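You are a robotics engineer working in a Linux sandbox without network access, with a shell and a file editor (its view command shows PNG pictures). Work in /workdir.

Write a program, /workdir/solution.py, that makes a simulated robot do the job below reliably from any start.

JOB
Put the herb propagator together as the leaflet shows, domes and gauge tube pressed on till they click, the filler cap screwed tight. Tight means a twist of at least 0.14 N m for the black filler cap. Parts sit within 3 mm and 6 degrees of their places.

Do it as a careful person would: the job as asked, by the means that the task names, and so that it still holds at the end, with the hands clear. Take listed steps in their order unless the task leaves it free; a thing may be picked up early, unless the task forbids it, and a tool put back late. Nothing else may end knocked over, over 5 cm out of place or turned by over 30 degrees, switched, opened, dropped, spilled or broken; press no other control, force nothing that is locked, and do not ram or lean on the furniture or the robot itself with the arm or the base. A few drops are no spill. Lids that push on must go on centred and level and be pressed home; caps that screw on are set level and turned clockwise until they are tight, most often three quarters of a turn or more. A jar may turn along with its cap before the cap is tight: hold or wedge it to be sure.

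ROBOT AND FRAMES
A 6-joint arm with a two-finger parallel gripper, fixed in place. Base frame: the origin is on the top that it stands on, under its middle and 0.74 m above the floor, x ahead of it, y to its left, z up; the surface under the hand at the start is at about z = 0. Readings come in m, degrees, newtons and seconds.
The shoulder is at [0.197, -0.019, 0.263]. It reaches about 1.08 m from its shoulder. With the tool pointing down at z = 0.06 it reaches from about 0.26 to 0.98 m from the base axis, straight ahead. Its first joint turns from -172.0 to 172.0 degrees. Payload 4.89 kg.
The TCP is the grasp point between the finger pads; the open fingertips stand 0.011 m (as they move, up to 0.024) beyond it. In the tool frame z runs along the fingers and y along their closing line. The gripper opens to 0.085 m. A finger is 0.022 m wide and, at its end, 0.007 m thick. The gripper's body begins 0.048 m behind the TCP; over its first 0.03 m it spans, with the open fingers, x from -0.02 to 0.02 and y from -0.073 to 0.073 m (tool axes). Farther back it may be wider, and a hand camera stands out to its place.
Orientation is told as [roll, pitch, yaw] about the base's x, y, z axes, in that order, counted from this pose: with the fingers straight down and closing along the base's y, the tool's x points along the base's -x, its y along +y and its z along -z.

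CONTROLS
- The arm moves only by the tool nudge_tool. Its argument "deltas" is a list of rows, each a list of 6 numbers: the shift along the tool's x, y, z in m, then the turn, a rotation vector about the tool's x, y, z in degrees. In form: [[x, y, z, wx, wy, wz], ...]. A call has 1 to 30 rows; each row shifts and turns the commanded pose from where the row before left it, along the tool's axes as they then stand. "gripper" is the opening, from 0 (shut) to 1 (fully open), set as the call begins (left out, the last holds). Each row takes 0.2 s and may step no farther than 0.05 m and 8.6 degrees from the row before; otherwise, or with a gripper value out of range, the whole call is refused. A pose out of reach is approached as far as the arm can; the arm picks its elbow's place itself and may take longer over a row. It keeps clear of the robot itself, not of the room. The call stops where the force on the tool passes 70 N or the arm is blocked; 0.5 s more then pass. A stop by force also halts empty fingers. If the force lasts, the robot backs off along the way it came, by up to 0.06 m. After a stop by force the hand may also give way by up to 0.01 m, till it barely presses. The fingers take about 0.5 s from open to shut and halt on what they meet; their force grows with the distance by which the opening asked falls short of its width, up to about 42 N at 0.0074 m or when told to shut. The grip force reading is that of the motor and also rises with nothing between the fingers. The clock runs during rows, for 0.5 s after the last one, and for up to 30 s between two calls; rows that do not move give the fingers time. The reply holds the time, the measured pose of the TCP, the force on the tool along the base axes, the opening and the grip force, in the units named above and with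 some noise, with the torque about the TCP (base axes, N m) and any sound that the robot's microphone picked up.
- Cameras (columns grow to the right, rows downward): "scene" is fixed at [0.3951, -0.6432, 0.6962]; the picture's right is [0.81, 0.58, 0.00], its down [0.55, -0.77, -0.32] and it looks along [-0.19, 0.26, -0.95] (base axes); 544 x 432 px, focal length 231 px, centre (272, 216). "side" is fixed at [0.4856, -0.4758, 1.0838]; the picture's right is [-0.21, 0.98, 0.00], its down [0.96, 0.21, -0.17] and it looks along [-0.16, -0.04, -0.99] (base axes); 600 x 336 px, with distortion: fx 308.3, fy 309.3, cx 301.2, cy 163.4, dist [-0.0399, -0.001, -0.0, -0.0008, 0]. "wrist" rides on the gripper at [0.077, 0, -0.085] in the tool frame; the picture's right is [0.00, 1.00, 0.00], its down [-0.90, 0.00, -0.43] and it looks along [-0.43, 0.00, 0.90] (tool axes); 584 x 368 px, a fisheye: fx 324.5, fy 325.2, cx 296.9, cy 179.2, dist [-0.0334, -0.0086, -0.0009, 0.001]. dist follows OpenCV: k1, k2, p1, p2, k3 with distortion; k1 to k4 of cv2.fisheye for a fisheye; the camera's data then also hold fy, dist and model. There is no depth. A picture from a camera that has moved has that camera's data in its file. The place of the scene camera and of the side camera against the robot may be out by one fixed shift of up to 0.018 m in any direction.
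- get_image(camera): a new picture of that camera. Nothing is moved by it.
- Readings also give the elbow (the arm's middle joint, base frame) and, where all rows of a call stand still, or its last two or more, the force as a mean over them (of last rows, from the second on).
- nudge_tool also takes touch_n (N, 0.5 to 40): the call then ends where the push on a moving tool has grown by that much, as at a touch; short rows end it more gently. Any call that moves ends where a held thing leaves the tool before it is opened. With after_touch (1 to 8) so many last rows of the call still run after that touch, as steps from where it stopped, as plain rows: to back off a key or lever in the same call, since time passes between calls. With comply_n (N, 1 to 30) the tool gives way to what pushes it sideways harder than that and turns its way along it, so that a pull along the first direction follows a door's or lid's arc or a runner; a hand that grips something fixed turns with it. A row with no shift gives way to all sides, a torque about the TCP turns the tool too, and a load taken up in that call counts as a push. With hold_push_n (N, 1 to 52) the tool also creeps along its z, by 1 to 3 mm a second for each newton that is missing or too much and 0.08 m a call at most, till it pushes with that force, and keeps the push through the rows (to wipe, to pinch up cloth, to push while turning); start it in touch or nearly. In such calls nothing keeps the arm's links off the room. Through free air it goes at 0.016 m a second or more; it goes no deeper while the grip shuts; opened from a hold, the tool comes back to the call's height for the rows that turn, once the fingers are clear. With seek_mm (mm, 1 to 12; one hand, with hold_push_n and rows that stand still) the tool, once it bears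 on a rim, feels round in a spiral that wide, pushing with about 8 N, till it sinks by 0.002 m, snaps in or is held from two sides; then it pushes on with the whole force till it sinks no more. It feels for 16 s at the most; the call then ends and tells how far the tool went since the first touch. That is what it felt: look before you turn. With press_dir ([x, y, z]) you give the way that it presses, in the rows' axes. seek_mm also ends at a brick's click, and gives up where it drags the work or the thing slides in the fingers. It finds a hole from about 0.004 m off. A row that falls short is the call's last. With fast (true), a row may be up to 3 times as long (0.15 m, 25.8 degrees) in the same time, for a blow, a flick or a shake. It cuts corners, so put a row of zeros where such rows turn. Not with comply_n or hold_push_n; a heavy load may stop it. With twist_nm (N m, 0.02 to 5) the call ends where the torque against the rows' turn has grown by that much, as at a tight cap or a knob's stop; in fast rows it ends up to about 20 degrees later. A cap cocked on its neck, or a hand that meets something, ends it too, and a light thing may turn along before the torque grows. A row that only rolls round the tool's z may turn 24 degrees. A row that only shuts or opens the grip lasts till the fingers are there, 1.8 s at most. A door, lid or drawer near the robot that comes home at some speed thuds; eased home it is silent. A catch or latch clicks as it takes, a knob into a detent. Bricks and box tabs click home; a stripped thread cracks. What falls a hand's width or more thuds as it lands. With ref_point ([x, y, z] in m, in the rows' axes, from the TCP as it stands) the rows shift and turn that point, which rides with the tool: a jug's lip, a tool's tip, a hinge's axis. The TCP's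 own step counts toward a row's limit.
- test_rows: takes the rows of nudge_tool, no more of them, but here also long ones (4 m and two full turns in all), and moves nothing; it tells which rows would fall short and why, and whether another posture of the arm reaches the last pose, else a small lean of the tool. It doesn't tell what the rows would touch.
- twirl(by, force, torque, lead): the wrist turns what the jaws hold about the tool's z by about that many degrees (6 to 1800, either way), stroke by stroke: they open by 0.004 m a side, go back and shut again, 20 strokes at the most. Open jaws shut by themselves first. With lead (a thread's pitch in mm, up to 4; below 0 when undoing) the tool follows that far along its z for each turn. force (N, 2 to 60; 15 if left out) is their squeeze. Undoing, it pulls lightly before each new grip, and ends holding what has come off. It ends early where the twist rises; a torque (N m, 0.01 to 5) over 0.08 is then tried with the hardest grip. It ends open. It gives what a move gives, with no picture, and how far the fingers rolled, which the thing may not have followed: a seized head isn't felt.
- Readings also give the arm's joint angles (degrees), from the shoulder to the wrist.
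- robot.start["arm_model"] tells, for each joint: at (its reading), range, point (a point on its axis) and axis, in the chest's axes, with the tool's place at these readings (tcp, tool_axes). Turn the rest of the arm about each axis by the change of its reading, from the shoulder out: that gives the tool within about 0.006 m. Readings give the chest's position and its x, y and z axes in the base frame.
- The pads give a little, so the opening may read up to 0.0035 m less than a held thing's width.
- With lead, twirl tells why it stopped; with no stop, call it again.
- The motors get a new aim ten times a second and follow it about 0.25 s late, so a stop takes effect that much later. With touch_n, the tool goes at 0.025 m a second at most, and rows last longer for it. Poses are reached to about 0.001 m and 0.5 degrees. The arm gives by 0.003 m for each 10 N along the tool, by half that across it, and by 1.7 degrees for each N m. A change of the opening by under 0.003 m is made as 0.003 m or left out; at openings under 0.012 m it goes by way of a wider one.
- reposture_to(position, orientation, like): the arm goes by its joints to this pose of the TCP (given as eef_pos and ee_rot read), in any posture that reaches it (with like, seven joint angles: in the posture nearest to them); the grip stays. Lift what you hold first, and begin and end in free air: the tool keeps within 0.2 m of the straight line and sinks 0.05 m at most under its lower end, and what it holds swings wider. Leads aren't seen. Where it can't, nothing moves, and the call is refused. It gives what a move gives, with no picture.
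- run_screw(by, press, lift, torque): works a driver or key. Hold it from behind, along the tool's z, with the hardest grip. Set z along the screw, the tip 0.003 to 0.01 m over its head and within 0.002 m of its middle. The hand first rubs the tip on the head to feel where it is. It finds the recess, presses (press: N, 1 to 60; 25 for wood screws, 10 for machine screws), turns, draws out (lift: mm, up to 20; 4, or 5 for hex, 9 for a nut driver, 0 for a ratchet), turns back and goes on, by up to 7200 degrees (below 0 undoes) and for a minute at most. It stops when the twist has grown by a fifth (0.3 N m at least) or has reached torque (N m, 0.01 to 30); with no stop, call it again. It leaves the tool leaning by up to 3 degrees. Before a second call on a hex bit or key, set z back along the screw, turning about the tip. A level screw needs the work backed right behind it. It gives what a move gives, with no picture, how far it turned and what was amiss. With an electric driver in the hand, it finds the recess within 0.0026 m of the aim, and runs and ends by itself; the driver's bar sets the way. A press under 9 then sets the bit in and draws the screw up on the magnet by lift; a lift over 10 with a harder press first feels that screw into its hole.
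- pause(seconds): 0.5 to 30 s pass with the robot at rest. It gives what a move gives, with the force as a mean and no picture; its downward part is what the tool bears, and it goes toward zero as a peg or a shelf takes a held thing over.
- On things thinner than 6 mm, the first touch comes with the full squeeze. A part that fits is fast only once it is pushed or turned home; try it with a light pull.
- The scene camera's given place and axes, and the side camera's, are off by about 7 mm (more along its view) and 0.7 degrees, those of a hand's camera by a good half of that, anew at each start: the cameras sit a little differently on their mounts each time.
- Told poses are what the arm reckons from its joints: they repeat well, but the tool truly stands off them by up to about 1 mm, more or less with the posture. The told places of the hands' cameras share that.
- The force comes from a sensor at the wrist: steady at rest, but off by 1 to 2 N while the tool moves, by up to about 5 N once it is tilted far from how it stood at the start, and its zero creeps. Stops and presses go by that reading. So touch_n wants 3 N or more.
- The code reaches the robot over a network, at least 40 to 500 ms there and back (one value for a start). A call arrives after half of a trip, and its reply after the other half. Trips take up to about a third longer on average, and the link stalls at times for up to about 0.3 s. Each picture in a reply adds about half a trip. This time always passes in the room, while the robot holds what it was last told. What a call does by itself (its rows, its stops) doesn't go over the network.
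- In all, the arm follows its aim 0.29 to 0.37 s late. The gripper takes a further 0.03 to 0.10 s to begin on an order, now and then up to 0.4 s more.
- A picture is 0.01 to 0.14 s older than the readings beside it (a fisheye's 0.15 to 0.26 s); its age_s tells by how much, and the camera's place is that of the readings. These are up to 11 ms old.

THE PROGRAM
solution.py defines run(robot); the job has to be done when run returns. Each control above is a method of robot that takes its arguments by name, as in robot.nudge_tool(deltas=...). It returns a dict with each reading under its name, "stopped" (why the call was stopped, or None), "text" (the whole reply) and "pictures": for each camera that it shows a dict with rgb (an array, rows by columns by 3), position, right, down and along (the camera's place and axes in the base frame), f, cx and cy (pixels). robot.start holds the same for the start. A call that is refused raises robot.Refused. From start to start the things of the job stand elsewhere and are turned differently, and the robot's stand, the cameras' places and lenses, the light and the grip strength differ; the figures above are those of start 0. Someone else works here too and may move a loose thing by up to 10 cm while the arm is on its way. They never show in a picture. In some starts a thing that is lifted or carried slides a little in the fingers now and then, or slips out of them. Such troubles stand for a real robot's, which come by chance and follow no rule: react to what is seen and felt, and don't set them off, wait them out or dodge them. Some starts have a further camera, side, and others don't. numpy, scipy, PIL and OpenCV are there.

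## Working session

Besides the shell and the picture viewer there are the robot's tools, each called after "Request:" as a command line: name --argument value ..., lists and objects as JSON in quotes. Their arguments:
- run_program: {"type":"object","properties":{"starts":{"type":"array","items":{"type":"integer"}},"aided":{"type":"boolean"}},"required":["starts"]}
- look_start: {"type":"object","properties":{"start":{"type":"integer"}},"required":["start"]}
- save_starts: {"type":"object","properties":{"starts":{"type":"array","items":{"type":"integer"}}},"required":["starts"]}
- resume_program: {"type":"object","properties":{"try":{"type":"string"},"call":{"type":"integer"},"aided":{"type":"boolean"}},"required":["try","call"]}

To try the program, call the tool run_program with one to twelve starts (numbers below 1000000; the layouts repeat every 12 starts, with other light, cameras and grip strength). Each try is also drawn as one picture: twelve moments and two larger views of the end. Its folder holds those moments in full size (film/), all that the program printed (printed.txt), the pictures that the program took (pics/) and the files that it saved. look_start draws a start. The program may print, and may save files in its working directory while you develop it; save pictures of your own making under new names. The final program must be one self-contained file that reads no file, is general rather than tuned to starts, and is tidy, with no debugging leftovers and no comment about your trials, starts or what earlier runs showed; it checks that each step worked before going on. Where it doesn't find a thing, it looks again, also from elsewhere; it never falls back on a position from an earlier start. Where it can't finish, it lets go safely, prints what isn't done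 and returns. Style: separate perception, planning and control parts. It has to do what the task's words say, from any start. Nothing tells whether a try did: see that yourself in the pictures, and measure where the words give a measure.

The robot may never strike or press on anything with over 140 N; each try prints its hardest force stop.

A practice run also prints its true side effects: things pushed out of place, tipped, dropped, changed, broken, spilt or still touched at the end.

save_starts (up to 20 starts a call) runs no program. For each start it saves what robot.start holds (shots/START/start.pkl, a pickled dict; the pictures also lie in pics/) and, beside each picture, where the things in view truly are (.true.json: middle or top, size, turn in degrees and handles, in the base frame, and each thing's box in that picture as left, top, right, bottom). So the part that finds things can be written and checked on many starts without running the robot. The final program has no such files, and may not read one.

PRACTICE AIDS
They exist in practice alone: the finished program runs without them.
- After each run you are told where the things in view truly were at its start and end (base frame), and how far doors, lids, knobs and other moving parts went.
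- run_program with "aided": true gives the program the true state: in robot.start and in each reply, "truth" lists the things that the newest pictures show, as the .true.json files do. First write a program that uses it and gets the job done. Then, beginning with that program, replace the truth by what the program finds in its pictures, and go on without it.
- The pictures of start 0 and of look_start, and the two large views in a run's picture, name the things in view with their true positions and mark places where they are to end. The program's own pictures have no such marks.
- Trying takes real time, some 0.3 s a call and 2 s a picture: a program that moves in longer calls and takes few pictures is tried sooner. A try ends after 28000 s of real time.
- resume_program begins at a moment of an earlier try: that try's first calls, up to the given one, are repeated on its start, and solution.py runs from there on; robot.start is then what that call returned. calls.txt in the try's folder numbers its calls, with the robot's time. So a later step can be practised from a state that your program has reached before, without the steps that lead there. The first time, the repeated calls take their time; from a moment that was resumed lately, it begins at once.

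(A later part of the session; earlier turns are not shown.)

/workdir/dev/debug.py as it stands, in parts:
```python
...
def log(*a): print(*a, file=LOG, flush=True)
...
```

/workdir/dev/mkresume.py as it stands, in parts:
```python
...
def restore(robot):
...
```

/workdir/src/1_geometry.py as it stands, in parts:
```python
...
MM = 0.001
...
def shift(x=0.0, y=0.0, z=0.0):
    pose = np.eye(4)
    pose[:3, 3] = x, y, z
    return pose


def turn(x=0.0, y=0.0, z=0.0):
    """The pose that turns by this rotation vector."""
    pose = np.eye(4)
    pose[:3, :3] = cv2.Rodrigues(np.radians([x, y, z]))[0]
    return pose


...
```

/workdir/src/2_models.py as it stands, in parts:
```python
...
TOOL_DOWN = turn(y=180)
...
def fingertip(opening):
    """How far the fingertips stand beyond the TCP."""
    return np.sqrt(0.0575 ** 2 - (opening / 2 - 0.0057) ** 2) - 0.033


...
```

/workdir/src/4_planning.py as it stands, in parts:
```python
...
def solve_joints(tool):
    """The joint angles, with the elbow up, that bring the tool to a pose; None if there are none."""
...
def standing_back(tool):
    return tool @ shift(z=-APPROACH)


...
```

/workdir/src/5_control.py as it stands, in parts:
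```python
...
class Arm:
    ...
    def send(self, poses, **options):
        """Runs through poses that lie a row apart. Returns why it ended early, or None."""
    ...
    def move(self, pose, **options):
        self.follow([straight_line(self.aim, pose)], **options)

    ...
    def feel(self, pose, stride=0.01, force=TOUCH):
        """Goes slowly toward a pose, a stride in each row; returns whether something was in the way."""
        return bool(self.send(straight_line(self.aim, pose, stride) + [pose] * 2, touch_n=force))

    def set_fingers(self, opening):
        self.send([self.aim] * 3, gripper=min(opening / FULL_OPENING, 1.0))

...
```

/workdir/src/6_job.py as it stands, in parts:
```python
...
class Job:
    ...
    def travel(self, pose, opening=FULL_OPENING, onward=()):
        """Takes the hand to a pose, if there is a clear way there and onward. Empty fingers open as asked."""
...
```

```bash
cd /workdir && cat src/5_*.py && cat dev/debug.py dev/build.sh dev/ctx.sh
```

```text
# ======================================================================================================
# Control
# ======================================================================================================

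TOUCH, LIGHT_TOUCH = 5, 3           # newtons


class Arm:
    """Moves the hand and keeps the latest readings. The aim is the pose that the arm was last told."""

    def __init__(self, robot):
        self.robot, self.clicks = robot, 0
        self.note(robot.start)
        self.aim = self.pose

    def note(self, reply):
        roll, pitch, yaw = reply["ee_rot"]
        self.pose = shift(*reply["eef_pos"]) @ turn(z=yaw) @ turn(y=pitch) @ turn(x=roll) @ TOOL_DOWN
        self.width, self.reply = reply["width"], reply
        self.clicks += any(sound in str(reply.get("heard")) for sound in ("snap", "click"))

    def picture(self):
        return self.robot.get_image(camera="wrist")["pictures"]["wrist"]

    def rows_through(self, poses):
        return [difference(start, end).tolist() for start, end in zip([self.aim] + poses, poses)]

    def allows(self, poses):
        """Whether the arm's own check finds a way through these poses in reach and clear of the robot."""
        rows = self.rows_through(poses[::-1 - len(poses) // 30][::-1])
        return "fall short" not in self.robot.test_rows(deltas=rows)["text"]

    def send(self, poses, **options):
        """Runs through poses that lie a row apart. Returns why it ended early, or None."""
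        for first in range(0, len(poses), 30):
            batch = poses[first:first + 30]
            self.note(self.robot.nudge_tool(deltas=self.rows_through(batch), **options))
            distance, angle = separation(self.pose, batch[-1])
            self.aim = (batch[-1] if angle < 1 else self.pose).copy()
            if self.reply["stopped"] or distance > 0.0025:
                self.aim[:3, 3] = self.pose[:3, 3]
            if self.reply["stopped"] or distance > 0.015 or angle > 4:
                return self.reply["stopped"] or "it fell short"
        return None

    def follow(self, legs, **options):
        """Goes through free air, with a short rest at the end of each leg."""
        end = legs[-1][-1]
        failure = self.send([pose for leg in legs for pose in leg + leg[-1:]] + [end], **options)
        if not failure and not np.allclose(self.aim, end):
            failure = self.send(straight_line(self.aim, end) + [end] * 2)
        if failure:
            raise Trouble(f"the arm stopped on its way ({failure})")

    def move(self, pose, **options):
        self.follow([straight_line(self.aim, pose)], **options)

    def withdraw(self, pose):
        """Goes toward a pose as far as the arm can."""
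        self.send(straight_line(self.aim, pose, 0.02) + [pose] * 2, touch_n=3 * TOUCH)

    def adjust(self, pose):
        """Brings the measured pose to a nearby one, in spite of the friction in the joints."""
        for _ in range(4):
            distance, angle = separation(self.pose, pose)
            if distance > 0.0003 or angle > 0.3:
                self.move(pose @ inverse(self.pose) @ self.aim)

    def feel(self, pose, stride=0.01, force=TOUCH):
        """Goes slowly toward a pose, a stride in each row; returns whether something was in the way."""
        return bool(self.send(straight_line(self.aim, pose, stride) + [pose] * 2, touch_n=force))

    def set_fingers(self, opening):
        self.send([self.aim] * 3, gripper=min(opening / FULL_OPENING, 1.0))

    def press(self, force, **options):
        """Pushes straight down with a force, whichever way the hand leans."""
        self.send([self.aim] * 12, hold_push_n=force, press_dir=(-self.aim[2, :3]).tolist(), **options)
        self.aim = self.pose

    def twirl(self, angle, torque):
        """Turns what lies between the fingers; returns how far they rolled, and whether the torque was met."""
        self.note(self.robot.twirl(by=angle, force=30, torque=torque, lead=np.copysign(3, angle)))
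        self.aim = self.pose
        return self.reply.get("fingers rolled", 0.0), "twist" in (self.reply["stopped"] or "")


# ---- debugging
import pickle, time, traceback
np.set_printoptions(precision=2, suppress=True, linewidth=200)
def fmt(p):
    return 'None' if p is None else '(%.1f %.1f %.1f | h%.1f lean%.1f)' % (*(p[:3, 3] * 1000), heading(p[:3, 0]), min(lean(p), 180 - lean(p)))
def dd(a, b): return difference(a, b) * [1e3, 1e3, 1e3, 1, 1, 1]
LOG = open('log.txt', 'w'); DBG = {'n': 0, 'truth': [], 'calls': 0}; T0 = time.time()
def log(*a): print(*a, file=LOG, flush=True)
_print = print
def print(*a, **k):
    _print(*a, **k)
    if 'file' not in k: _print('!!!', *a, file=LOG, flush=True)
def wrap(owner, name):
    def deco(f):
        old = getattr(owner, name); setattr(owner, name, lambda *a, **k: f(old, *a, **k))
    return deco
KEY = {TROUGH: 'trough', DECK: 'deck', WICK: 'wick', FLOAT: 'float', TUBE: 'tube', CAP: 'cap', DOME: 'dome', POTS[ORANGE]: 'orange', POTS[YELLOW]: 'yellow', POTS[BLUE]: 'blue'}
SHAPES = {**{v: k for k, v in KEY.items()}, 'leaflet': LEAFLET, 'stand': STAND[0].shape, 'pole': STAND[1].shape, 'wall': WALL}
def err(thing):
    c = [t for t in DBG['truth'] if KEY.get(thing.shape, '?') in t['name']]
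    if not c or thing.pose is None: return ''
    t = min(c, key=lambda t: np.linalg.norm(thing.middle - t['centre']))
    return 'err[%.1f %.1f %.1f] tilt%s' % (*(thing.middle - t['centre']) * 1000, t['tilt'])
@wrap(Job, 'look')
def _(old, self):
    if self.load: self.load.thing.pose = self.arm.pose @ self.load.in_tool
    r = self.arm.robot.get_image(camera='wrist'); pic = r['pictures']['wrist']; DBG['truth'] = r.get('truth', [])
    DBG['n'] += 1; names = {v: k for k, v in SHAPES.items()}
    d = {'pic': {**pic, 'rgb': None}, 'png': cv2.imencode('.png', pic['rgb'][:, :, ::-1])[1], 'tool': self.arm.pose, 'width': self.arm.width, 'mount': self.scene.mount, 'truth': DBG['truth'],
         'things': [(t.name, names[t.shape], t.pose, t in self.scene.assembly) for t in self.scene.things], 'load': self.load and (self.load.thing.name, self.load.in_tool)}
    pickle.dump(d, open('v%03d.pkl' % DBG['n'], 'wb'))
    log('  look', DBG['n'], fmt(self.arm.pose), 'call', DBG['calls'], 't%.0f' % self.arm.reply['t'], 'real%.0f' % (time.time() - T0)); DBG['calls'] += 1
    if self.load and DBG['truth'] and DBG['grasped'] is not None:
        th = Thing('', self.load.thing.shape, self.arm.pose @ DBG['grasped']); c = [t for t in DBG['truth'] if KEY[th.shape] in t['name']]
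        if c:
            t = min(c, key=lambda t: np.linalg.norm(th.middle - t['centre']))
            log('    INHAND', self.load.thing.name, 'moved(tool)', ((t['centre'] - th.middle) @ self.arm.pose[:3, :3] * 1000).round(1), 'tilt %d vs %.0f' % (t['tilt'], lean(th.pose)), 'w%.1f' % (1000 * self.arm.width))
    return View(pic, self.scene.mount, self.arm.width)
@wrap(Arm, 'note')
def _(old, self, reply):
    old(self, reply); DBG['calls'] += reply is not self.robot.start
    if reply.get('stopped') or reply.get('heard'): log('    stop:', str(reply.get('stopped')).replace('stopped in ', '').replace('the force on the tool changed', 'touch')[:45], '| heard', reply.get('heard'), fmt(self.pose), reply['contact_force'], 'w%.1f' % (1000 * self.width))
@wrap(Scene, 'fit')
def _(old, self, *a):
    r = old(self, *a); DBG['fits'].append('%.2f' % r); return r
@wrap(Scene, 'settle')
def _(old, self, view, things, guesses, tool=None):
    DBG['fits'] = []; before = things[0].pose; r = old(self, view, things, guesses, tool)
    f = shift(*carry(before, things[0].shape.middle)); d = dd(f, things[0].pose @ inverse(before) @ f)
    log('    fit', things[0].name.replace(' of the', ''), len(things), '/'.join(DBG['fits']), '>%.2f' % r, ' '.join('%.1f' % x for x in (d if tool is not None or guesses is ASKEW else d[[0, 1, 5]])), err(things[0])); return r
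@wrap(Scene, 'search')
def _(old, self, views, part, attitudes, reach=np.inf):
    t = time.time(); r = old(self, views, part, attitudes, reach)
    log('    search', part.name, '%.2f' % r[0], fmt(r[1]), err(Thing('', part.shape, r[1])), '%.1fs' % (time.time() - t)); return r
@wrap(Scene, 'calibrate')
def _(old, self, *a):
    r = old(self, *a); log('  calibrate %.2f' % r, dd(np.eye(4), self.mount), fmt(a[2].pose), err(a[2])); return r
@wrap(Job, 'grasp')
def _(old, self, site, grip, tool):
    part = site.part; DBG['grasped'] = None; log('  grasp', part.name, GRIPS[part.shape].index(grip), fmt(tool), 'gap%.1f' % (1000 * site.gap(tool, grip.width))); old(self, site, grip, tool); log('    width %.1f' % (1000 * self.arm.width)); DBG['grasped'] = self.load.in_tool
@wrap(Job, 'lower')
def _(old, self, goal):
    old(self, goal); log('    bears at %.1f' % (1000 * self.height_over(goal)))
@wrap(Arm, 'press')
def _(old, self, force, **k):
    p = self.pose; old(self, force, **k); log('    press', force, k, ((self.pose - p)[:3, 3] * 1000), self.reply.get('mean force'))
@wrap(Arm, 'twirl')
def _(old, self, *a):
    r = old(self, *a); log('    twirl', r, fmt(self.pose)); return r
@wrap(Job, 'install')
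def _(old, self, step):
    log('==', step.part.name, 'call', DBG['calls']); old(self, step)
@wrap(Arm, 'allows')
def _(old, self, poses):
    r = old(self, poses); DBG['calls'] += 1
    if not r: log('    NOT ALLOWED', fmt(poses[-1]))
    return r
#!/bin/bash
cd /workdir; cat src/[1-6]_*.py > solution.py
for x in "$@"; do cat dev/$x.py >> solution.py; done
python3 -m py_compile solution.py && rm -rf __pycache__
#!/bin/bash
# ctx.sh run N_before [k-th trouble]: lines before the k-th trouble
f=/workdir/runs/$1/log.txt; n=$(grep -n '^!!!' $f | sed -n "${3:-1}p" | cut -d: -f1)
sed -n "$((n>$2?n-$2:1)),$((n+${4:-0}))p" $f | sed -e 's/stopped in row [0-9]*: the force on the tool changed.*pos |/touch/' -e 's/ 0\.    0\.    0\.  //' -e 's/dome of the/dome/' -e 's/  */ /g' | cut -c1-150
```

```bash
cd /workdir && cat src/6_*.py
```

```text
# ======================================================================================================
# The job
# ======================================================================================================

SURVEY_HEIGHT, CLOSE = 0.37, 0.2    # of the hand as it surveys the top, and of the camera as it inspects a part
ATTEMPTS = 10
FOUND = 0.55                        # the least score of a search
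CAP_TORQUE = 0.3                    # newton metres


class Job:
    def __init__(self, robot):
        self.arm, self.scene = Arm(robot), Scene()
        self.trough = Thing("trough", TROUGH)
        self.steps = leaflet_steps(self.trough)
        self.scene.things += [self.trough] + [step.part for step in self.steps]
        self.load, self.troubles = None, (Trouble, robot.Refused)
        self.shunned = []                           # holds that went wrong
        self.fallen = set()                         # parts that may lie any way up
        self.lodged = set()                         # parts that were left on the assembly

    # ---- moving and looking

    def look(self):
        if self.load:
            self.load.thing.pose = self.arm.pose @ self.load.in_tool
        return View(self.arm.picture(), self.scene.mount, self.arm.width)

    def obstacles(self):
        return self.scene.others(self.load and self.load.thing)

    def site(self, part, pose=None, **limits):
        return Site(part, part.pose if pose is None else pose, self.scene.others(part), shunned=self.shunned, **limits)

    def seat(self, step):
        return self.site(step.part, step.goal, leaving=True, is_seat=True)

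    def travel(self, pose, opening=FULL_OPENING, onward=()):
        """Takes the hand to a pose, if there is a clear way there and onward. Empty fingers open as asked."""
        breadth = self.load.width if self.load else max(opening, self.arm.width)
        for legs in ways(self.arm.aim, pose, breadth, self.obstacles(), self.load):
            if self.arm.allows([*chain(*legs), *onward]):
                self.arm.follow(legs, **{} if self.load else {"gripper": min(opening / FULL_OPENING, 1.0)})
                return True
        return False

    def look_round(self, place, height=SURVEY_HEIGHT):
        return [self.look() for pose in lookouts(place, height, self.arm.aim) if self.travel(pose)]

    def look_at(self, point, height, avoid=(), hidden=None):
        """A view down onto a point, from another side than the views to avoid."""
        poses = (pose for pose in viewpoints(point, height, self.arm.aim, self.scene.others(hidden))
                 if all(np.linalg.norm(carry(pose, CAMERA_IN_TOOL[:3, 3]) - view.eye) > 0.1 for view in avoid))
        if not any(map(self.travel, islice(poses, 12))):
            raise Trouble("there is no place to look from")
        return self.look()

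    def stations(self):
        """Places over the top from which to search it."""
        centre = self.trough.middle
        places = [carry(shift(*centre) @ turn(z=angle), (0.33, 0, 0)) for angle in (0, 180, 60, 240, 120, 300)]
        return [centre] + [place for place in map(handy, places) if bareness(self.scene.plans, place, 0.15) > 0.6]

    # ---- finding things

    def find_trough(self):
        """Goes over the top till the hand camera shows the trough; returns views all round it."""
        views = [View(picture, opening=self.arm.width if name == "wrist" else None)
                 for name, picture in self.arm.robot.start["pictures"].items()]
        glimpses = [pose[:3, 3] for _, pose in detect(sights_of(views, STAND), TROUGH, np.eye(4))[:2]]
        self.arm.withdraw(shift(z=max(0.0, SURVEY_HEIGHT - self.arm.aim[2, 3])) @ self.arm.aim)
        sweep = [carry(turn(z=angle), self.arm.aim[:3, 3]) for angle in (0, 40, -40, 80, -80, 120, -120)]
        plans = [view.plan for view in views]
        for place in map(handy, glimpses + sweep):
            if bareness(plans, place, 0.15) < 0.3 and np.linalg.norm((place - self.arm.aim[:3, 3])[:2]) > 0.1:
                continue
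            views = self.look_round(place)
            plans += [view.plan for view in views]
            matches = detect(sights_of(views, STAND), TROUGH, np.eye(4))
            if matches and matches[0][0] > FOUND:
                self.trough.pose = matches[0][1]
                near = np.linalg.norm((handy(self.trough.middle) - place)[:2]) < 0.1
                return views if near else self.look_round(self.trough.middle)
        raise Trouble("the trough is not to be seen")

    def survey(self):
        """Finds the trough and the leaflet, calibrates the hand camera, and then finds every part."""
        views = self.find_trough()
        self.scene.assembly[self.trough] = None
        agreement, pose = detect_leaflet(sights_of(views, self.scene.others()))
        if agreement > 0.35:
            self.scene.things += [Thing("leaflet", LEAFLET, pose), Thing("wall", WALL, pose)]
        if self.scene.calibrate(views, self.look_round(self.trough.middle, 0.17), self.trough) < 0.8:
            raise Trouble("the pictures of the trough do not agree")
        missing = sorted((step.part for step in self.steps), key=lambda part: -part.shape.radius)
        missing = [part for part in missing if not self.spot(views, part)]
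        for station in self.stations()[1:]:
            if missing:
                views = self.look_round(station)
                missing = [part for part in missing if not self.spot(views, part)]

    def spot(self, views, part, reach=np.inf):
        """Looks for a loose part in views; returns whether it is there."""
        attitudes = [np.eye(4)] + (part.shape.rests if part in self.fallen or part.shape is TUBE else [])
        score, pose = self.scene.search(views, part, attitudes, reach)
        if score > FOUND:
            part.pose = pose
        return score > FOUND

    def inspect(self, part, reach):
        """Looks for a part round where it was last seen, till a close view shows it; returns whether one did."""
        views = []
        for height in (CLOSE, 0.28, 0.34, CLOSE):
            expected = part.middle
            views.append(self.look_at(expected, height, views, part))
            if self.spot(views[-1:], part, reach):
                if height > CLOSE or np.linalg.norm(part.middle - expected) > 0.05:
                    views = [self.look_at(part.middle, CLOSE, (), part)]
                    if not self.spot(views, part, 0.13):
                        continue
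                self.check_neighbours(views[-1], part)
                return True
        return False

    def examine(self, part):
        """Looks down on a part that was left on the assembly; returns whether it is still about there."""
        view = self.look_at(part.middle, CLOSE, (), part)
        self.scene.follow_assembly(view, self.trough)
        return self.scene.settle(view, [part], ASKEW) > LEAST_SUPPORT

    def find(self, part):
        """Makes sure where a loose part is: close by, and if need be all over the top."""
        if part in self.lodged and self.examine(part):
            return
        self.lodged.discard(part)
        if part.pose is not None and self.inspect(part, 0.3 if part in self.fallen else 0.13):
            return
        self.fallen.add(part)
        for station in self.stations():
            part.pose = None
            if self.spot(self.look_round(station), part) and self.inspect(part, 0.13):
                return
        part.pose = None
        raise Trouble("it is not to be seen")

    def find_assembly(self):
        """Finds the trough anew, with all that is in it."""
        things = list(self.scene.assembly)
        key = next((thing for thing in things if thing.shape is DECK), self.trough)
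        score, pose = self.scene.search(self.look_round(self.trough.middle), key, [np.eye(4)], 0.15)
        if score > FOUND:
            set_poses(things, [pose @ inverse(key.pose) @ thing.pose for thing in things])

    def check_neighbours(self, view, part):
        """Notes whether a loose thing near a part has been moved."""
        for other in self.scene.others(part, *self.scene.assembly):
            if other.shape in GRIPS and np.linalg.norm(other.middle - part.middle) < 0.25:
                points = carry(other.pose, other.shape.surface)
                if (view.shows(points) & in_sight(points, view.eye, self.scene.others(other))).mean() > 0.7:
                    if self.scene.settle(view, [other], STANDING) < 0.55:
                        self.spot([view], other, 0.13)

    # ---- taking and leaving

    def reach_round(self, part, tool, opening):
        """Brings the open fingers round a part, and watches that it stays where it is meanwhile."""
        if not self.travel(standing_back(tool), opening, [tool]):
            self.shunned.append(tool)
            raise Trouble("there is no clear way to it")
        for back in (0.035, 0.0):
            if self.arm.feel(tool @ shift(z=-back)):
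                self.shunned.append(tool)
                self.fallen.add(part)
                raise Trouble("the hand met something")
            before = part.pose
            support = self.scene.settle(self.look(), [part], STANDING)
            if support < LEAST_SUPPORT or separation(before, part.pose)[0] > 0.006:
                part.pose = before
                raise Trouble("it is no longer where it was")
            tool = part.pose @ inverse(before) @ tool
        if separation(self.arm.pose, tool)[0] > 0.0015:
            self.arm.feel(tool @ inverse(self.arm.pose) @ self.arm.aim)
        return tool

    def grasp(self, site, grip, tool):
        """Shuts the fingers on a part, and looks how it sits in them while its height is still sure."""
        part = site.part
        tool = self.reach_round(part, tool, site.opening(grip.width))
        self.arm.set_fingers(0.0)
        if abs(self.arm.width - grip.width) > 0.004:
            self.arm.set_fingers(site.opening(grip.width))
            self.fallen.add(part)
            raise Trouble("the fingers did not close on it")
        along, _, deep = difference(self.arm.pose, tool)[:3]
        self.load = Load(part, shift(along, 0, deep) @ inverse(tool) @ part.pose, self.arm.width)
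        self.lodged.discard(part)
        self.scene.settle(self.look(), [part], STANDING)
        self.load.in_tool = inverse(self.arm.pose) @ part.pose

    def fetch(self, step):
        """Takes the part in a grip that suits its seat, if need be by way of a better place on the top."""
        part = step.part
        for _ in range(3):
            self.find(part)
            start = self.site(part, leaving=part in self.lodged)
            transfer = plan_transfer(start, self.seat(step))
            if transfer:
                return self.grasp(start, *transfer)
            stopover = plan_stopover(start, self.seat(step), self.free_spots(part))
            if stopover is None:
                break
            self.grasp(start, *plan_transfer(start, stopover))
            self.put_down([stopover.pose])
        raise Trouble("it cannot be gripped where it lies")

    def holds_load(self):
        return abs(self.arm.width - self.load.width) < min(0.005, self.load.width / 2)

    def tool_for(self, goal):
        """The tool's pose that puts the load at a goal, turned no further than need be."""
        shape, in_tool = self.load.thing.shape, self.load.in_tool
        return nearest_likeness(shape, goal, self.arm.pose @ in_tool) @ inverse(in_tool)

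    def carry_to(self, site, height):
        """Carries the load to a height over a site; returns whether there was a way."""
        for _ in range(3):
            hold = site.hold(self.load.grip)
            if hold is None:
                break
            if self.travel(shift(z=height) @ hold[1], onward=[hold[1]]):
                return True
            self.shunned.append(hold[1])
        return False

    def measure_load(self, view):
        """Finds how the load sits in the fingers now."""
        if not self.holds_load():
            raise Trouble("it slipped out of the fingers")
        if self.scene.settle(view, [self.load.thing], HELD, self.arm.pose) < LEAST_SUPPORT:
            raise Trouble("it is not to be made out in the fingers")
        self.load.in_tool = inverse(self.arm.pose) @ self.load.thing.pose

    def height_over(self, goal):
        return (self.arm.pose @ self.load.in_tool)[2, 3] - goal[2, 3]

    def lower(self, goal):
        """Sinks gently till the load bears on something."""
        height = self.height_over(goal)
        touched = self.arm.feel(shift(z=-height - 0.008) @ self.arm.aim, max(height / 30, 0.0004), LIGHT_TOUCH)
        if not self.holds_load():
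            raise Trouble("it slipped out of the fingers")
        if not touched:
            raise Trouble("it met nothing to bear on")

    def let_go(self):
        load, self.load = self.load, None
        load.thing.pose = self.arm.pose @ load.in_tool
        self.arm.set_fingers(load.width + RELEASE_ROOM + 0.001)
        self.arm.move(standing_back(self.arm.aim))

    def free_spots(self, part):
        spots = free_spots(self.scene.plans, part.middle, part.shape.radius + 0.04, self.scene.others(part))
        return list(islice(spots, 0, 36, 4))

    def put_down(self, poses):
        """Sets the load on the top, in the first of these poses that can be reached."""
        for pose in poses:
            if self.carry_to(self.site(self.load.thing, pose, leaving=True), 0.03):
                self.lower(pose)
                self.fallen.add(self.load.thing)
                return self.let_go()
        raise Trouble("there is no place to put it down")

    # ---- putting together

    def aim_at_seat(self, step):
        """Sets the load right over its seat, judged by a picture of both; returns whether that took little."""
        view, before = self.look(), step.goal
        self.measure_load(view)
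        if self.scene.follow_assembly(view, step.base) < LEAST_SUPPORT or separation(before, step.goal)[0] > 0.008:
            self.find_assembly()
            raise Trouble("the trough is no longer where it was")
        tool = self.tool_for(shift(z=self.height_over(step.goal)) @ step.goal)
        if robot_gap([tool, self.tool_for(step.goal)], self.load.width, self.obstacles()) < -0.001:
            raise Trouble("it has slid too far in the fingers")
        distance, angle = separation(self.arm.pose, tool)
        self.arm.adjust(tool)
        return distance < 0.002 and angle < 1.5

    def line_up(self, step):
        """Brings the load to just above its seat."""
        if not self.carry_to(self.seat(step), step.clear):
            raise Trouble("it cannot be brought to its seat in this grip")
        self.aim_at_seat(step)
        if self.arm.feel(shift(z=step.near - self.height_over(step.goal)) @ self.arm.aim):
            raise Trouble("it met something above its seat")
        if not any(self.aim_at_seat(step) for _ in range(3)):
            raise Trouble("it does not hold still over its seat")

    def set_in(self, step):
        """Lowers the load onto its seat, feeling for it if it bears on a rim, and presses what has to click."""
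        def is_aloft():
            return self.arm.clicks == clicks and self.height_over(step.goal) > step.slack

        clicks, centred = self.arm.clicks, self.arm.pose
        self.lower(step.goal)
        for offset in offsets_round(centred):
            if is_aloft():
                self.arm.move(shift(z=0.003) @ self.arm.aim)
                self.arm.adjust(shift(*offset, self.arm.pose[2, 3] - centred[2, 3]) @ centred)
                self.lower(step.goal)
        if is_aloft():
            self.arm.press(10, seek_mm=4)
        if is_aloft():
            raise Trouble("it does not go into its seat")
        if step.fastening == "click":
            for force in (20, 26, 32):
                if self.arm.clicks == clicks:
                    self.arm.press(force)
            if self.arm.clicks == clicks:
                raise Trouble("it does not click")

    def is_seated(self, step, view):
        self.scene.follow_assembly(view, step.base)
        seat = step.part.pose = nearest_likeness(step.part.shape, step.goal, step.part.pose)
        if step.fastening == "click":
            return True
        support = self.scene.settle(view, [step.part], STANDING)
        return support > LEAST_SUPPORT and separation(seat, step.part.pose)[0] < 0.0025

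    def check_seated(self, step):
        """Looks whether the part that was just let go sits in its place, if in doubt also from elsewhere."""
        view = self.look()
        if not self.is_seated(step, view):
            if not self.is_seated(step, self.look_at(step.part.middle, CLOSE, [view], step.part)):
                raise Trouble("it does not sit in its place")

    def screw_tight(self, cap):
        """Turns the cap clockwise till it holds the torque twice. One that jams early is undone again."""
        grip = GRIPS[CAP][0]
        hold = self.site(cap).hold(grip)
        if hold is None:
            raise Trouble("it cannot be reached from straight above")
        self.reach_round(cap, hold[1], grip.width + REACHING_ROOM)
        total, stops = 0.0, 0
        for _ in range(6):
            rolled, met = self.arm.twirl(720, CAP_TORQUE)
            total, stops = total + rolled, met * (stops + 1)
            if stops >= 2 and rolled < 30:
                break
        is_tight = stops >= 2 and total > 200
        if not is_tight:
            self.arm.twirl(-min(total + 180, 900), 3 * CAP_TORQUE)
            self.arm.set_fingers(grip.width + REACHING_ROOM)
        self.arm.move(standing_back(self.arm.aim))
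        if not is_tight:
            raise Trouble("it does not screw tight")
        cap.pose = shift(z=-0.0043) @ cap.pose

    def recover(self, step, keep):
        """Gets the hand clear after a trouble; a load is put down unless it is to be kept."""
        part = step.part
        if self.load and not self.holds_load():
            last, self.load = carry(self.arm.pose @ self.load.in_tool, part.shape.middle), None
            part.pose = part.shape.resting(np.eye(4), *last[:2])
            self.fallen.add(part)
            if np.linalg.norm(last[:2] - step.goal[:2, 3]) < 0.02:
                part.pose = step.goal
                self.lodged.add(part)
        if self.load is None:
            if self.arm.aim[2, 3] < 0.17:
                self.arm.withdraw(standing_back(self.arm.aim))
            return
        self.arm.withdraw(shift(z=max(0.0, step.clear - self.height_over(step.goal))) @ self.arm.aim)
        part.pose = self.arm.pose @ self.load.in_tool
        if not keep:
            self.put_down(resting_places(part.shape, self.free_spots(part)))

    def install(self, step):
        """Carries out one step, and tries it again after a trouble."""
        for attempt in range(ATTEMPTS):
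            try:
                if attempt:
                    self.recover(step, keep=attempt % 2)
                if self.load is None:
                    self.fetch(step)
                self.line_up(step)
                self.set_in(step)
                self.lodged.add(step.part)
                self.let_go()
                self.check_seated(step)
                if step.fastening == "screw":
                    self.screw_tight(step.part)
                self.scene.assembly[step.part] = step.base
                return
            except self.troubles as trouble:
                print(f"{step.part.name}: {trouble}")
        raise Trouble(f"the {step.part.name} could not be fitted")

    def give_up(self, step):
        """Leaves the load on the top, or else on whatever is under it."""
        with suppress(*self.troubles):
            self.recover(step, keep=False)
        with suppress(*self.troubles):
            if self.load:
                self.arm.feel(shift(z=-self.height_over(np.eye(4)) - 0.02) @ self.arm.aim)
                self.let_go()

    def run(self):
        left = list(self.steps)
        try:
            self.survey()
            while left:
                self.install(left[0])
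                left.pop(0)
            print("The propagator is put together.")
        except self.troubles as trouble:
            self.give_up(left[0])
            print(f"Stopped: {trouble}. Not done: {', '.join(step.part.name for step in left)}.")


def run(robot):
    Job(robot).run()
```

```bash
cd /workdir && ls runs/024_start36 && grep -n "grasp wick" -A12 runs/024_start36/log.txt | head -40 | cut -c1-220; echo; grep -n "grasp wick" -A12 runs/024_start44/log.txt | head -30 | cut -c1-220; echo; sed -n 1,60p runs/024_start36/calls.txt | cut -c1-200 | tail -25
```

```text
calls.txt
film
film.png
log.txt
pics
printed.txt
solution.py
v001.pkl
v002.pkl
v003.pkl
v004.pkl
v005.pkl
v006.pkl
v007.pkl
v008.pkl
v009.pkl
v010.pkl
v011.pkl
v012.pkl
v013.pkl
v014.pkl
25:  grasp wick bar 0 (228.7 -815.2 33.9 | h166.4 lean0.0) gap10.5
26-  look 10 (228.8 -815.3 68.4 | h166.5 lean0.1) call 31 t72 real72
27-    fit wick bar 1 0.93 >0.93 0.3 0.2 -0.0 err[0.9 -0.9 0.3] tilt0
28-  look 11 (229.1 -815.0 33.7 | h166.5 lean0.1) call 33 t75 real74
29-    fit wick bar 1 0.92 >0.92 0.0 0.0 0.0 err[0.9 -0.9 0.3] tilt0
30-    stop: row 1: the force on the tool passed its limit | heard None (229.1 -815.3 35.3 | h166.5 lean0.1) [0.2, 0.4, 1.7] w31.9
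31-  look 12 (229.1 -815.3 35.3 | h166.5 lean0.1) call 35 t77 real75
32-    fit wick bar 1 0.89 >0.89 -0.1 -0.6 -0.2 err[0.8 -0.8 0.2] tilt0
33-    width 31.9
34-  look 13 (265.1 -517.1 110.1 | h86.9 lean0.1) call 38 t83 real77
35-    INHAND wick bar moved(tool) [-299.7  -20.1   75.1] tilt 0 vs 0 w32.5
36-    fit wick bar 1 0.00/0.29/0.11/0.25 >0.29 0.0 0.0 0.0 -0.0 -0.0 0.0 err[36.5 298.2 75.1] tilt0
37-!!! wick bar: it is not to be made out in the fingers

25:  grasp wick bar 0 (357.9 -844.4 33.9 | h97.6 lean0.0) gap10.5
26-  look 10 (357.7 -844.6 68.6 | h97.7 lean0.1) call 31 t63 real69
27-    fit wick bar 1 0.93 >0.93 1.7 0.0 -0.1 err[-0.4 -0.4 0.3] tilt0
28-  look 11 (359.3 -844.6 33.6 | h97.7 lean0.1) call 33 t66 real70
29-    fit wick bar 1 0.90 >0.90 0.1 -0.2 0.0 err[-0.3 -0.6 0.3] tilt0
30-    stop: row 1: the force on the tool passed its limit | heard None (359.4 -845.0 35.2 | h97.7 lean0.1) [0.6, 0.6, 1.7] w32.0
31-  look 12 (359.4 -845.0 35.2 | h97.7 lean0.1) call 35 t67 real71
32-    fit wick bar 1 0.88 >0.88 -0.1 -0.4 -0.3 err[0.3 -1.0 0.3] tilt0
33-    width 32.0
34-  look 13 (214.8 -536.1 110.0 | h136.1 lean0.3) call 38 t72 real73
35-    INHAND wick bar moved(tool) [-317.6 -121.2   75.1] tilt 0 vs 0 w32.4
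36-    fit wick bar 1 0.22/0.14/0.14/0.46 >0.22 0.0 -0.0 0.0 -0.0 0.0 -0.0 err[-144.4 307.8 75.1] tilt0
37-!!! wick bar: it is not to be made out in the fingers

31 71.7 s nudge_tool
32 72.1 s get_image
33 75.1 s nudge_tool
34 75.5 s get_image
35 76.9 s nudge_tool
36 77.3 s get_image
37 78.0 s test_rows
38 82.9 s nudge_tool
39 83.2 s get_image
40 85.2 s nudge_tool
41 85.6 s test_rows
42 88.0 s nudge_tool
43 88.4 s get_image
44 90.3 s nudge_tool
45 92.2 s nudge_tool
46 93.8 s nudge_tool
47 95.6 s nudge_tool
48 97.2 s nudge_tool
49 99.0 s nudge_tool
50 100.6 s nudge_tool
51 102.4 s nudge_tool
52 104.1 s nudge_tool
53 108.6 s nudge_tool
54 110.5 s nudge_tool
55 112.3 s nudge_tool
```

```bash
cd /workdir && grep -h "passed its limit\|force on the tool passed" runs/0*/log.txt | cut -c1-200 | head -20; grep -l "passed its limit" runs/0*/log.txt; grep -h "hardest" runs/02*/*.txt | head; ls runs | tail -30
```

```text
    stop: row 1: the force on the tool passed its limit | heard None (229.1 -815.3 35.3 | h166.5 lean0.1) [0.2, 0.4, 1.7] w31.9
    stop: row 1: the force on the tool passed its limit | heard None (359.4 -845.0 35.2 | h97.7 lean0.1) [0.6, 0.6, 1.7] w32.0
runs/024_start36/log.txt
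runs/024_start44/log.txt
012_start6
012_start8
012_start9
013_start7
014_start8
015_start1
016_start6
017_start1
017_start10
017_start2
017_start9
018_start2
019_start6
020_start6
021_start0
021_start11
021_start2
021_start3
021_start4
021_start5
021_start7
021_start8
022_start4
023_start4
024_start36
024_start38
024_start40
024_start42
024_start44
024_start47
```

```bash
cd /workdir && grep -h "grasp wick" -A9 runs/02[1-4]*/log.txt | grep "grasp\|width\|stop" | cut -c1-150; cat runs/024_start36/printed.txt | tail -5; cat dev/mkresume.py dev/exp.py dev/state.py | cut -c1-220
```

```text
  grasp wick bar 0 (229.1 -814.4 33.9 | h166.7 lean0.0) gap10.5
    width 32.0
  grasp wick bar 36 (77.9 -821.1 33.9 | h-0.6 lean0.0) gap7.8
    width 32.0
  grasp wick bar 0 (-40.7 274.3 33.9 | h-78.7 lean0.0) gap10.5
    width 32.0
  grasp wick bar 0 (278.0 -851.2 33.9 | h17.4 lean0.0) gap10.5
  grasp wick bar 90 (265.0 -926.0 32.5 | h23.9 lean12.0) gap4.6
    width 34.5
    stop: stopped in row 5: the force on the tool changed by as much as was asked; the commanded pos | heard None (500.5 -123.0 33.1 | h179.9 lean12.0
  grasp wick bar 0 (502.2 -118.0 33.9 | h179.9 lean0.0) gap10.5
    width 32.0
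  grasp wick bar 0 (860.1 -350.3 33.9 | h143.5 lean0.0) gap10.5
    width 32.0
  grasp wick bar 0 (58.2 -867.8 33.9 | h38.2 lean0.0) gap10.5
    width 32.0
  grasp wick bar 94 (59.3 -846.6 32.3 | h116.3 lean15.6) gap3.0
    width 34.4
    stop: stopped in row 5: the force on the tool changed by as much as was asked; the commanded pos | heard None (463.4 -197.9 33.1 | h177.8 lean15.3
  grasp wick bar 0 (463.3 -201.6 33.9 | h178.7 lean0.0) gap10.5
    width 32.0
  grasp wick bar 0 (359.4 -845.1 33.9 | h98.5 lean0.0) gap10.5
    width 33.2
  grasp wick bar 0 (228.7 -815.2 33.9 | h166.4 lean0.0) gap10.5
    stop: row 1: the force on the tool passed its limit | heard None (229.1 -815.3 35.3 | h166.5 lean0.1) [0.2, 0.4, 1.7] w31.9
    width 31.9
  grasp wick bar 0 (-41.2 276.1 33.9 | h-76.3 lean0.0) gap10.5
    width 31.9
    stop: row 6: the held thing left the tool; the comm | heard None (-26.4 314.3 127.8 | h-78.5 lean0.1) [0.3, -0.4, -0.1] w0.0
!!! wick bar: the arm stopped on its way (stopped in row 6: the held thing left the tool; the commanded pose is now the measured one)
  grasp wick bar 0 (-23.5 288.3 33.9 | h-73.8 lean0.0) gap10.5
    width 31.9
  grasp wick bar 0 (859.9 -349.9 33.9 | h143.5 lean0.0) gap10.5
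    width 31.8
  grasp wick bar 36 (783.6 -468.8 33.9 | h81.3 lean0.0) gap10.5
    width 34.0
  grasp wick bar 0 (357.9 -844.4 33.9 | h97.6 lean0.0) gap10.5
    stop: row 1: the force on the tool passed its limit | heard None (359.4 -845.0 35.2 | h97.7 lean0.1) [0.6, 0.6, 1.7] w32.0
    width 32.0
  grasp wick bar 36 (76.4 -821.7 33.9 | h-0.6 lean0.0) gap10.5
    width 31.9
wick bar: there is no place to put it down
wick bar: it cannot be brought to its seat in this grip
wick bar: there is no place to put it down
wick bar: it cannot be brought to its seat in this grip
Stopped: the wick bar could not be fitted. Not done: wick bar, float, pot deck, gauge tube, filler cap, orange pot, yellow pot, blue pot, dome of the orange pot, dome of the yellow pot, dome of the blue pot.
# mkresume.py run look  -> dev/state.py : embeds the logged state; defines restore(robot)->Job
import sys,pickle,base64,zlib
d=pickle.load(open(f'/workdir/runs/{sys.argv[1]}/v{int(sys.argv[2]):03d}.pkl','rb')); d={k:d[k] for k in('things','mount','load','width')}
open('/workdir/dev/state.py','w').write(f'''
import base64
STATE=pickle.loads(base64.b64decode({base64.b64encode(pickle.dumps(d))!r}))
def restore(robot):
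    job=Job(robot); job.scene.mount=STATE['mount']; T={{t.name:t for t in job.scene.things}}
    for n,s,p,a in STATE['things']:
        if n not in T: T[n]=Thing(n,SHAPES[s]); job.scene.things.append(T[n])
        T[n].pose=p
        if a: job.scene.assembly[T[n]]={{s.part.name:s.base for s in job.steps}}.get(n)
    if STATE['load']: job.load=Load(T[STATE['load'][0]],STATE['load'][1],STATE['width']); DBG['grasped']=job.load.in_tool
    job.T=T; job.S={{s.part.name:s for s in job.steps}}
    return job
''')
def run(robot):
    job=restore(robot); arm=job.arm; step=job.S[job.load.thing.name]
    for p in ('orange pot','yellow pot','blue pot'): job.T[p].pose=job.S[p].goal
    arm.move(shift(z=.03)@arm.aim); job.line_up(step)
    top=arm.pose.copy(); aim=arm.aim.copy(); log([ (t['name'],t['centre']) for t in DBG['truth'] if 'dome' in t['name'] or 'yellow' in t['name']])
    def force():
        arm.send([arm.aim]*4); return np.r_[arm.reply['mean force'],arm.reply['ft_torque']]
    for dx,dy in ((0,0),(1,0),(-1,0),(0,1),(0,-1),(2,0),(-2,0),(0,2),(0,-2),(3,0),(0,3),(-3,0),(0,-3),(0,0)):
        arm.move(shift(dx*MM,dy*MM,-.004)@aim); f0=force(); p0=arm.pose
        arm.send(straight_line(arm.aim,shift(z=-0.012)@arm.aim,.0004),touch_n=3); h=job.height_over(step.goal)*1000; f1=np.r_[arm.reply['contact_force'],arm.reply['ft_torque']]
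        arm.send([shift(z=-0.0005)@arm.aim]*1); f2=force()
        log('T',dx,dy,'bears %.1f'%h,'at',((p0-top)[:2,3]*1000).round(1),((arm.pose-top)[:2,3]*1000).round(1),'F',(f1-f0).round(2),(f2-f0).round(2),arm.clicks)
        if arm.clicks: return
        arm.move(shift(z=0.008)@arm.aim)
        if dy: v=job.look()

import base64
STATE=pickle.loads(base64.b64decode(b'gASVnAwAAAAAAAB9lCiMBnRoaW5nc5RdlCgojAVzdGFuZJRoA4wWbnVtcHkuX2NvcmUubXVsdGlhcnJheZSMDF9yZWNvbnN0cnVjdJSTlIwFbnVtcHmUjAduZGFycmF5lJOUSwCFlEMBYpSHlFKUKEsBSwRLBIaUaAeMBWR0eXBllJOUjAJmOJ
def restore(robot):
    job=Job(robot); job.scene.mount=STATE['mount']; T={t.name:t for t in job.scene.things}
    for n,s,p,a in STATE['things']:
        if n not in T: T[n]=Thing(n,SHAPES[s]); job.scene.things.append(T[n])
        T[n].pose=p
        if a: job.scene.assembly[T[n]]={s.part.name:s.base for s in job.steps}.get(n)
    if STATE['load']: job.load=Load(T[STATE['load'][0]],STATE['load'][1],STATE['width']); DBG['grasped']=job.load.in_tool
    job.T=T; job.S={s.part.name:s for s in job.steps}
    return job
```

```bash
cd /workdir && python3 dev/mkresume.py 024_start36 11 && cat > dev/exp.py <<'E'
def run(robot):
    job=restore(robot); arm=job.arm; home=arm.aim.copy()
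    def show(tag):
        r=arm.reply; log(tag,'w%.1f'%(1000*arm.width),'ff',r['finger_force'],'F',r['contact_force'],r.get('mean force'),'z%.1f'%(1000*arm.pose[2,3]),r['stopped'],'t%.1f'%r['t'])
    def close(seq,rise=0):
        for w in seq:
            if w==0 and rise: arm.send([shift(z=rise)@arm.aim]*3,gripper=0.0)
            else: arm.set_fingers(w)
            show('  to %.0f'%(1000*w))
        arm.send([arm.aim]*4); show('  rest')
        arm.set_fingers(0.052); arm.move(home); show('  opened')
    show('start'); log(arm.reply['text'])
    log('direct'); close([0.0])
    log('direct again + reshut'); close([0.0,0.0])
    log('staged 37,0'); close([0.037,0.0])
    log('staged 37,32,0'); close([0.037,0.032,0.0])
    log('staged 37,30,26'); close([0.037,0.030,0.026])
    log('staged 37, rise'); close([0.037,0.0],0.001)
    log('to 26'); close([0.026])
    log('to 30'); close([0.030,0.026,0])
E
dev/build.sh debug state exp
```

```text
(no output)
```

Request:
resume_program --try "024_start36" --call 33 --aided true

```text
start 36: the program ran to its end; ended at 147 s after 41 calls; force stops 3, the hardest at 70 N; side effects: none; picture: runs/025_start36/film.png
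truly, at the start (base frame, m): green herb trough middle [0.265, -0.516, 0.035], turned 87.0 degrees; felt wick bar middle [0.228, -0.814, 0.009], turned 167.0 degrees; red float middle [0.124, -0.383, 0.034], turned 24.0 degrees; cream pot deck middle [0.117, -0.559, 0.01], turned 90.0 degrees; orange basil pot middle [0.008, -0.771, 0.033], turned 15.0 degrees; yellow thyme pot middle [0.285, -0.979, 0.033], turned 28.0 degrees; blue mint pot middle [0.462, -0.504, 0.033], turned -136.0 degrees; clear dome middle [0.195, -0.145, 0.031], turned 65.0 degrees; clear dome middle [0.455, -0.356, 0.031], turned -132.0 degrees; clear dome middle [0.262, -0.253, 0.031], turned -21.0 degrees; clear gauge tube middle [0.156, -0.321, 0.013], turned 154.0 degrees; black filler cap middle [0.32, -0.159, 0.008], turned 34.0 degrees; herb propagator leaflet middle [-0.065, -0.505, 0.133], turned 92.0 degrees
truly, at the end (base frame, m): green herb trough middle [0.265, -0.516, 0.035], turned 87.0 degrees; felt wick bar middle [0.228, -0.816, 0.009], turned 167.0 degrees; red float middle [0.124, -0.383, 0.034], turned 24.0 degrees; cream pot deck middle [0.117, -0.559, 0.01], turned 90.0 degrees; orange basil pot middle [0.008, -0.771, 0.033], turned 15.0 degrees; yellow thyme pot middle [0.285, -0.979, 0.033], turned 28.0 degrees; blue mint pot middle [0.462, -0.504, 0.033], turned -136.0 degrees; clear dome middle [0.195, -0.145, 0.031], turned 65.0 degrees; clear dome middle [0.455, -0.356, 0.031], turned -132.0 degrees; clear dome middle [0.262, -0.253, 0.031], turned -21.0 degrees; clear gauge tube middle [0.156, -0.321, 0.013], turned 154.0 degrees; black filler cap middle [0.32, -0.159, 0.008], turned 34.0 degrees; herb propagator leaflet middle [-0.065, -0.505, 0.133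], turned 92.0 degrees
```

```bash
cd /workdir && cat runs/025_start36/log.txt | cut -c1-170
```

```text
start w51.9 ff 0.0 F [0.0, -0.5, 0.3] [0.21, -0.27, 0.26] z33.9 None t75.1
t: 75.1
eef_pos: [0.229, -0.8152, 0.0339]
ee_rot: [0.1, -0.1, -13.5]
contact_force: [0.0, -0.5, 0.3]
mean force: [0.21, -0.27, 0.26]
ft_torque: [0.06, 0.01, 0.02]
width: 0.0519
finger_force: 0.0
joint angles: [-87.6, 62.3, 0.0, 55.9, 118.0, 89.9, -74.1]
elbow: [0.0829, -0.3761, 0.4611]
joints allow a turn about the tool's z of: [250.0, -100.0]
chest position: [0.0, 0.0001, 0.2631]
chest axes: [[1.0, 0.0, 0.0], [0.0, 1.0, 0.0], [0.0, 0.0, 1.0]]
direct
    stop: row 1: the force on the tool passed its limit | heard None (229.1 -815.4 35.2 | h166.5 lean0.1) [0.7, 0.5, 2.1] w31.9
  to 0 w31.9 ff 25.8 F [0.7, 0.5, 2.1] [0.05, 0.55, 2.88] z35.2 stopped in row 1: the force on the tool passed its limit at 70 N (the readings are from after the stop); t
  rest w32.5 ff 0.4 F [0.5, -0.4, 2.0] [0.4, -0.32, 2.17] z35.2 None t78.3
  opened w52.5 ff 0.1 F [0.4, -0.1, 0.4] [0.35, -0.01, 0.21] z33.9 None t81.7
direct again + reshut
    stop: row 1: the force on the tool passed its limit | heard None (229.0 -815.5 35.2 | h166.5 lean0.1) [0.5, 0.0, 2.5] w31.9
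  to 0 w31.9 ff 27.5 F [0.5, 0.0, 2.5] [0.21, 0.73, 3.57] z35.2 stopped in row 1: the force on the tool passed its limit at 70 N (the readings are from after the stop); t
  to 0 w31.9 ff 27.1 F [0.6, -0.1, 3.2] [0.54, -0.08, 2.86] z35.2 None t84.5
  rest w31.9 ff 27.0 F [0.3, 0.7, 2.8] [0.4, 0.7, 2.86] z35.2 None t86.4
  opened w51.9 ff 0.0 F [0.1, 0.1, 0.0] [0.22, -0.1, -0.2] z33.4 None t89.8
staged 37,0
  to 37 w37.1 ff 0.1 F [0.2, -0.3, 0.0] [0.16, -0.09, -0.18] z33.5 None t91.7
  to 0 w33.9 ff 27.8 F [0.2, 0.1, 0.0] [0.18, 0.1, 0.15] z33.6 None t93.5
  rest w33.9 ff 27.8 F [-0.1, -0.1, 0.3] [0.24, 0.05, 0.29] z33.6 None t95.3
  opened w52.8 ff 0.1 F [0.2, -0.4, -0.2] [0.31, -0.18, 0.06] z33.6 None t98.8
staged 37,32,0
  to 37 w36.8 ff 0.2 F [0.4, -0.2, -0.2] [0.31, -0.18, 0.04] z33.6 None t100.7
    stop: row 3: the held thing left the tool; the comm | heard None (228.9 -815.4 32.8 | h166.6 lean0.1) [0.4, -0.1, -0.1] w33.9
  to 32 w33.9 ff 5.7 F [0.4, -0.1, -0.1] [0.32, 0.11, 1.58] z32.8 stopped in row 3: the held thing left the tool; the commanded pose is now the measured one t102.6
  to 0 w33.9 ff 27.4 F [0.7, -0.6, 0.4] [0.32, -0.29, 0.21] z32.7 None t104.2
  rest w33.9 ff 27.3 F [0.3, -0.4, -0.1] [0.3, -0.27, 0.2] z32.8 None t106.1
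  opened w51.9 ff 0.1 F [0.5, 0.3, 0.0] [0.08, 0.03, -0.05] z33.5 None t109.5
staged 37,30,26
  to 37 w37.1 ff 0.0 F [-0.1, 0.2, 0.0] [0.06, 0.08, 0.02] z33.5 None t111.4
  to 30 w31.9 ff 17.9 F [-0.3, 1.0, 2.6] [-0.11, 0.74, 1.96] z35.1 None t113.4
  to 26 w31.9 ff 18.6 F [0.1, 0.4, 2.5] [-0.13, 0.62, 2.53] z35.1 None t115.0
  rest w31.9 ff 18.5 F [-0.2, 0.5, 2.6] [-0.08, 0.47, 2.54] z35.1 None t116.8
  opened w52.5 ff 0.1 F [0.0, -0.2, -0.1] [0.08, -0.4, 0.09] z33.7 None t120.3
staged 37, rise
  to 37 w37.1 ff 0.0 F [0.0, -0.4, 0.1] [0.1, -0.43, 0.09] z33.7 None t122.2
  to 0 w31.9 ff 27.9 F [0.0, -0.2, 1.2] [0.23, -0.26, 1.31] z35.2 None t123.8
  rest w31.9 ff 27.0 F [-0.1, -0.2, 1.2] [0.2, -0.41, 1.42] z35.2 None t125.6
  opened w51.9 ff 0.1 F [0.3, -0.2, 0.4] [0.28, -0.35, 0.07] z34.0 None t129.1
to 26
    stop: row 1: the force on the tool passed its limit | heard None (229.6 -815.6 35.4 | h166.6 lean0.0) [0.4, 0.1, 0.1] w38.3
  to 26 w38.3 ff 0.1 F [0.4, 0.1, 0.1] [0.23, 0.37, 2.22] z35.4 stopped in row 1: the force on the tool passed its limit at 70 N (the readings are from after the stop); t
  rest w31.9 ff 0.6 F [0.2, -0.7, 1.7] [0.43, -0.64, 1.29] z35.4 None t132.1
  opened w51.9 ff 0.1 F [0.0, -0.5, 0.0] [0.13, -0.12, -0.08] z33.4 None t135.6
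to 30
  to 30 w31.9 ff 16.1 F [0.0, 1.1, 4.0] [-0.02, 0.78, 3.06] z35.1 None t137.6
  to 26 w31.9 ff 15.3 F [-0.1, 0.7, 4.2] [0.01, 0.89, 4.13] z35.1 None t139.2
  to 0 w31.9 ff 27.3 F [0.1, 1.1, 4.0] [-0.09, 1.08, 4.1] z35.1 None t140.9
  rest w31.9 ff 26.8 F [0.1, 0.7, 4.2] [-0.05, 0.81, 4.03] z35.1 None t142.7
  opened w51.9 ff 0.1 F [0.0, 0.3, 0.0] [-0.1, 0.03, 0.03] z35.1 None t146.6
```

```bash
cd /workdir && cat > dev/exp.py <<'E'
def run(robot):
    job=restore(robot); arm=job.arm; home=arm.aim.copy()
    def show(tag):
        r=arm.reply; log(tag,'w%.1f'%(1000*arm.width),'ff',r['finger_force'],'F',r['contact_force'],'z%.1f'%(1000*arm.pose[2,3]),r['stopped'],'t%.1f'%r['t'])
    for dz in (3,2,1,-1,-2,-3,-4,-5):
        arm.move(shift(z=dz*MM)@home); show('at %d'%dz)
        arm.set_fingers(0.038); arm.set_fingers(0); show('  shut'); arm.set_fingers(0.052)
    arm.move(standing_back(home))
    tr=job.trough
    for x,y,w in ((0,0,0.034),(40,0,0.034),(-70,0,0.034),(0,0,0.042),(0,0,0.052),(0,0,0.015)):
        t=tr.pose@shift(x*MM,y*MM,0.075)@TOOL_DOWN
        if solve_joints(t) is None or abs(solve_joints(t)[5])>100: t=t@turn(z=180)
        if x==0 and w==0.034: job.travel(shift(z=.06)@t,w)
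        arm.set_fingers(w); arm.move(t); arm.move(shift(z=-.03)@t); arm.feel(shift(z=-0.055)@t,0.0008,3)
        log('rim',x,w,'tip z %.1f'%(1000*(arm.pose[2,3]-fingertip(w)))); arm.move(t)
    t=tr.pose@shift(0,0.1,0.075)@TOOL_DOWN
E
dev/build.sh debug state exp
```

```text
(no output)
```

Request:
resume_program --try "024_start36" --call 33 --aided true

```text
start 36: the program crashed; ended at 186 s after 58 calls; force stops 1, the hardest at 70 N; side effects: gr trough is still touched; picture: runs/026_start36/film.png
truly, at the start (base frame, m): green herb trough middle [0.265, -0.516, 0.035], turned 87.0 degrees; felt wick bar middle [0.228, -0.814, 0.009], turned 167.0 degrees; red float middle [0.124, -0.383, 0.034], turned 24.0 degrees; cream pot deck middle [0.117, -0.559, 0.01], turned 90.0 degrees; orange basil pot middle [0.008, -0.771, 0.033], turned 15.0 degrees; yellow thyme pot middle [0.285, -0.979, 0.033], turned 28.0 degrees; blue mint pot middle [0.462, -0.504, 0.033], turned -136.0 degrees; clear dome middle [0.195, -0.145, 0.031], turned 65.0 degrees; clear dome middle [0.455, -0.356, 0.031], turned -132.0 degrees; clear dome middle [0.262, -0.253, 0.031], turned -21.0 degrees; clear gauge tube middle [0.156, -0.321, 0.013], turned 154.0 degrees; black filler cap middle [0.32, -0.159, 0.008], turned 34.0 degrees; herb propagator leaflet middle [-0.065, -0.505, 0.133], turned 92.0 degrees
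truly, at the end (base frame, m): green herb trough middle [0.265, -0.516, 0.035], turned 87.0 degrees; felt wick bar middle [0.228, -0.815, 0.009], turned 167.0 degrees; red float middle [0.124, -0.383, 0.034], turned 24.0 degrees; cream pot deck middle [0.117, -0.559, 0.01], turned 90.0 degrees; orange basil pot middle [0.008, -0.771, 0.033], turned 15.0 degrees; yellow thyme pot middle [0.285, -0.979, 0.033], turned 28.0 degrees; blue mint pot middle [0.462, -0.504, 0.033], turned -136.0 degrees; clear dome middle [0.195, -0.145, 0.031], turned 65.0 degrees; clear dome middle [0.455, -0.356, 0.031], turned -132.0 degrees; clear dome middle [0.262, -0.253, 0.031], turned -21.0 degrees; clear gauge tube middle [0.156, -0.321, 0.013], turned 154.0 degrees; black filler cap middle [0.32, -0.159, 0.008], turned 34.0 degrees; herb propagator leaflet middle [-0.065, -0.505, 0.133], turned 92.0 degrees
Traceback (most recent call last):
  File "solution.py", line 1902, in run
    arm.set_fingers(w); arm.move(t); arm.move(shift(z=-.03)@t); arm.feel(shift(z=-0.055)@t,0.0008,3)
                                     ~~~~~~~~^^^^^^^^^^^^^^^^^
  File "solution.py", line 1343, in move
    self.follow([straight_line(self.aim, pose)], **options)
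    ~~~~~~~~~~~^^^^^^^^^^^^^^^^^^^^^^^^^^^^^^^^^^^^^^^^^^^^
  File "solution.py", line 1340, in follow
    raise Trouble(f"the arm stopped on its way ({failure})")
<run_path>.Trouble: the arm stopped on its way (stopped in row 3: the force on the tool passed its limit at 70 N (the readings are from after the stop); the commanded pose is now the measured one)
```

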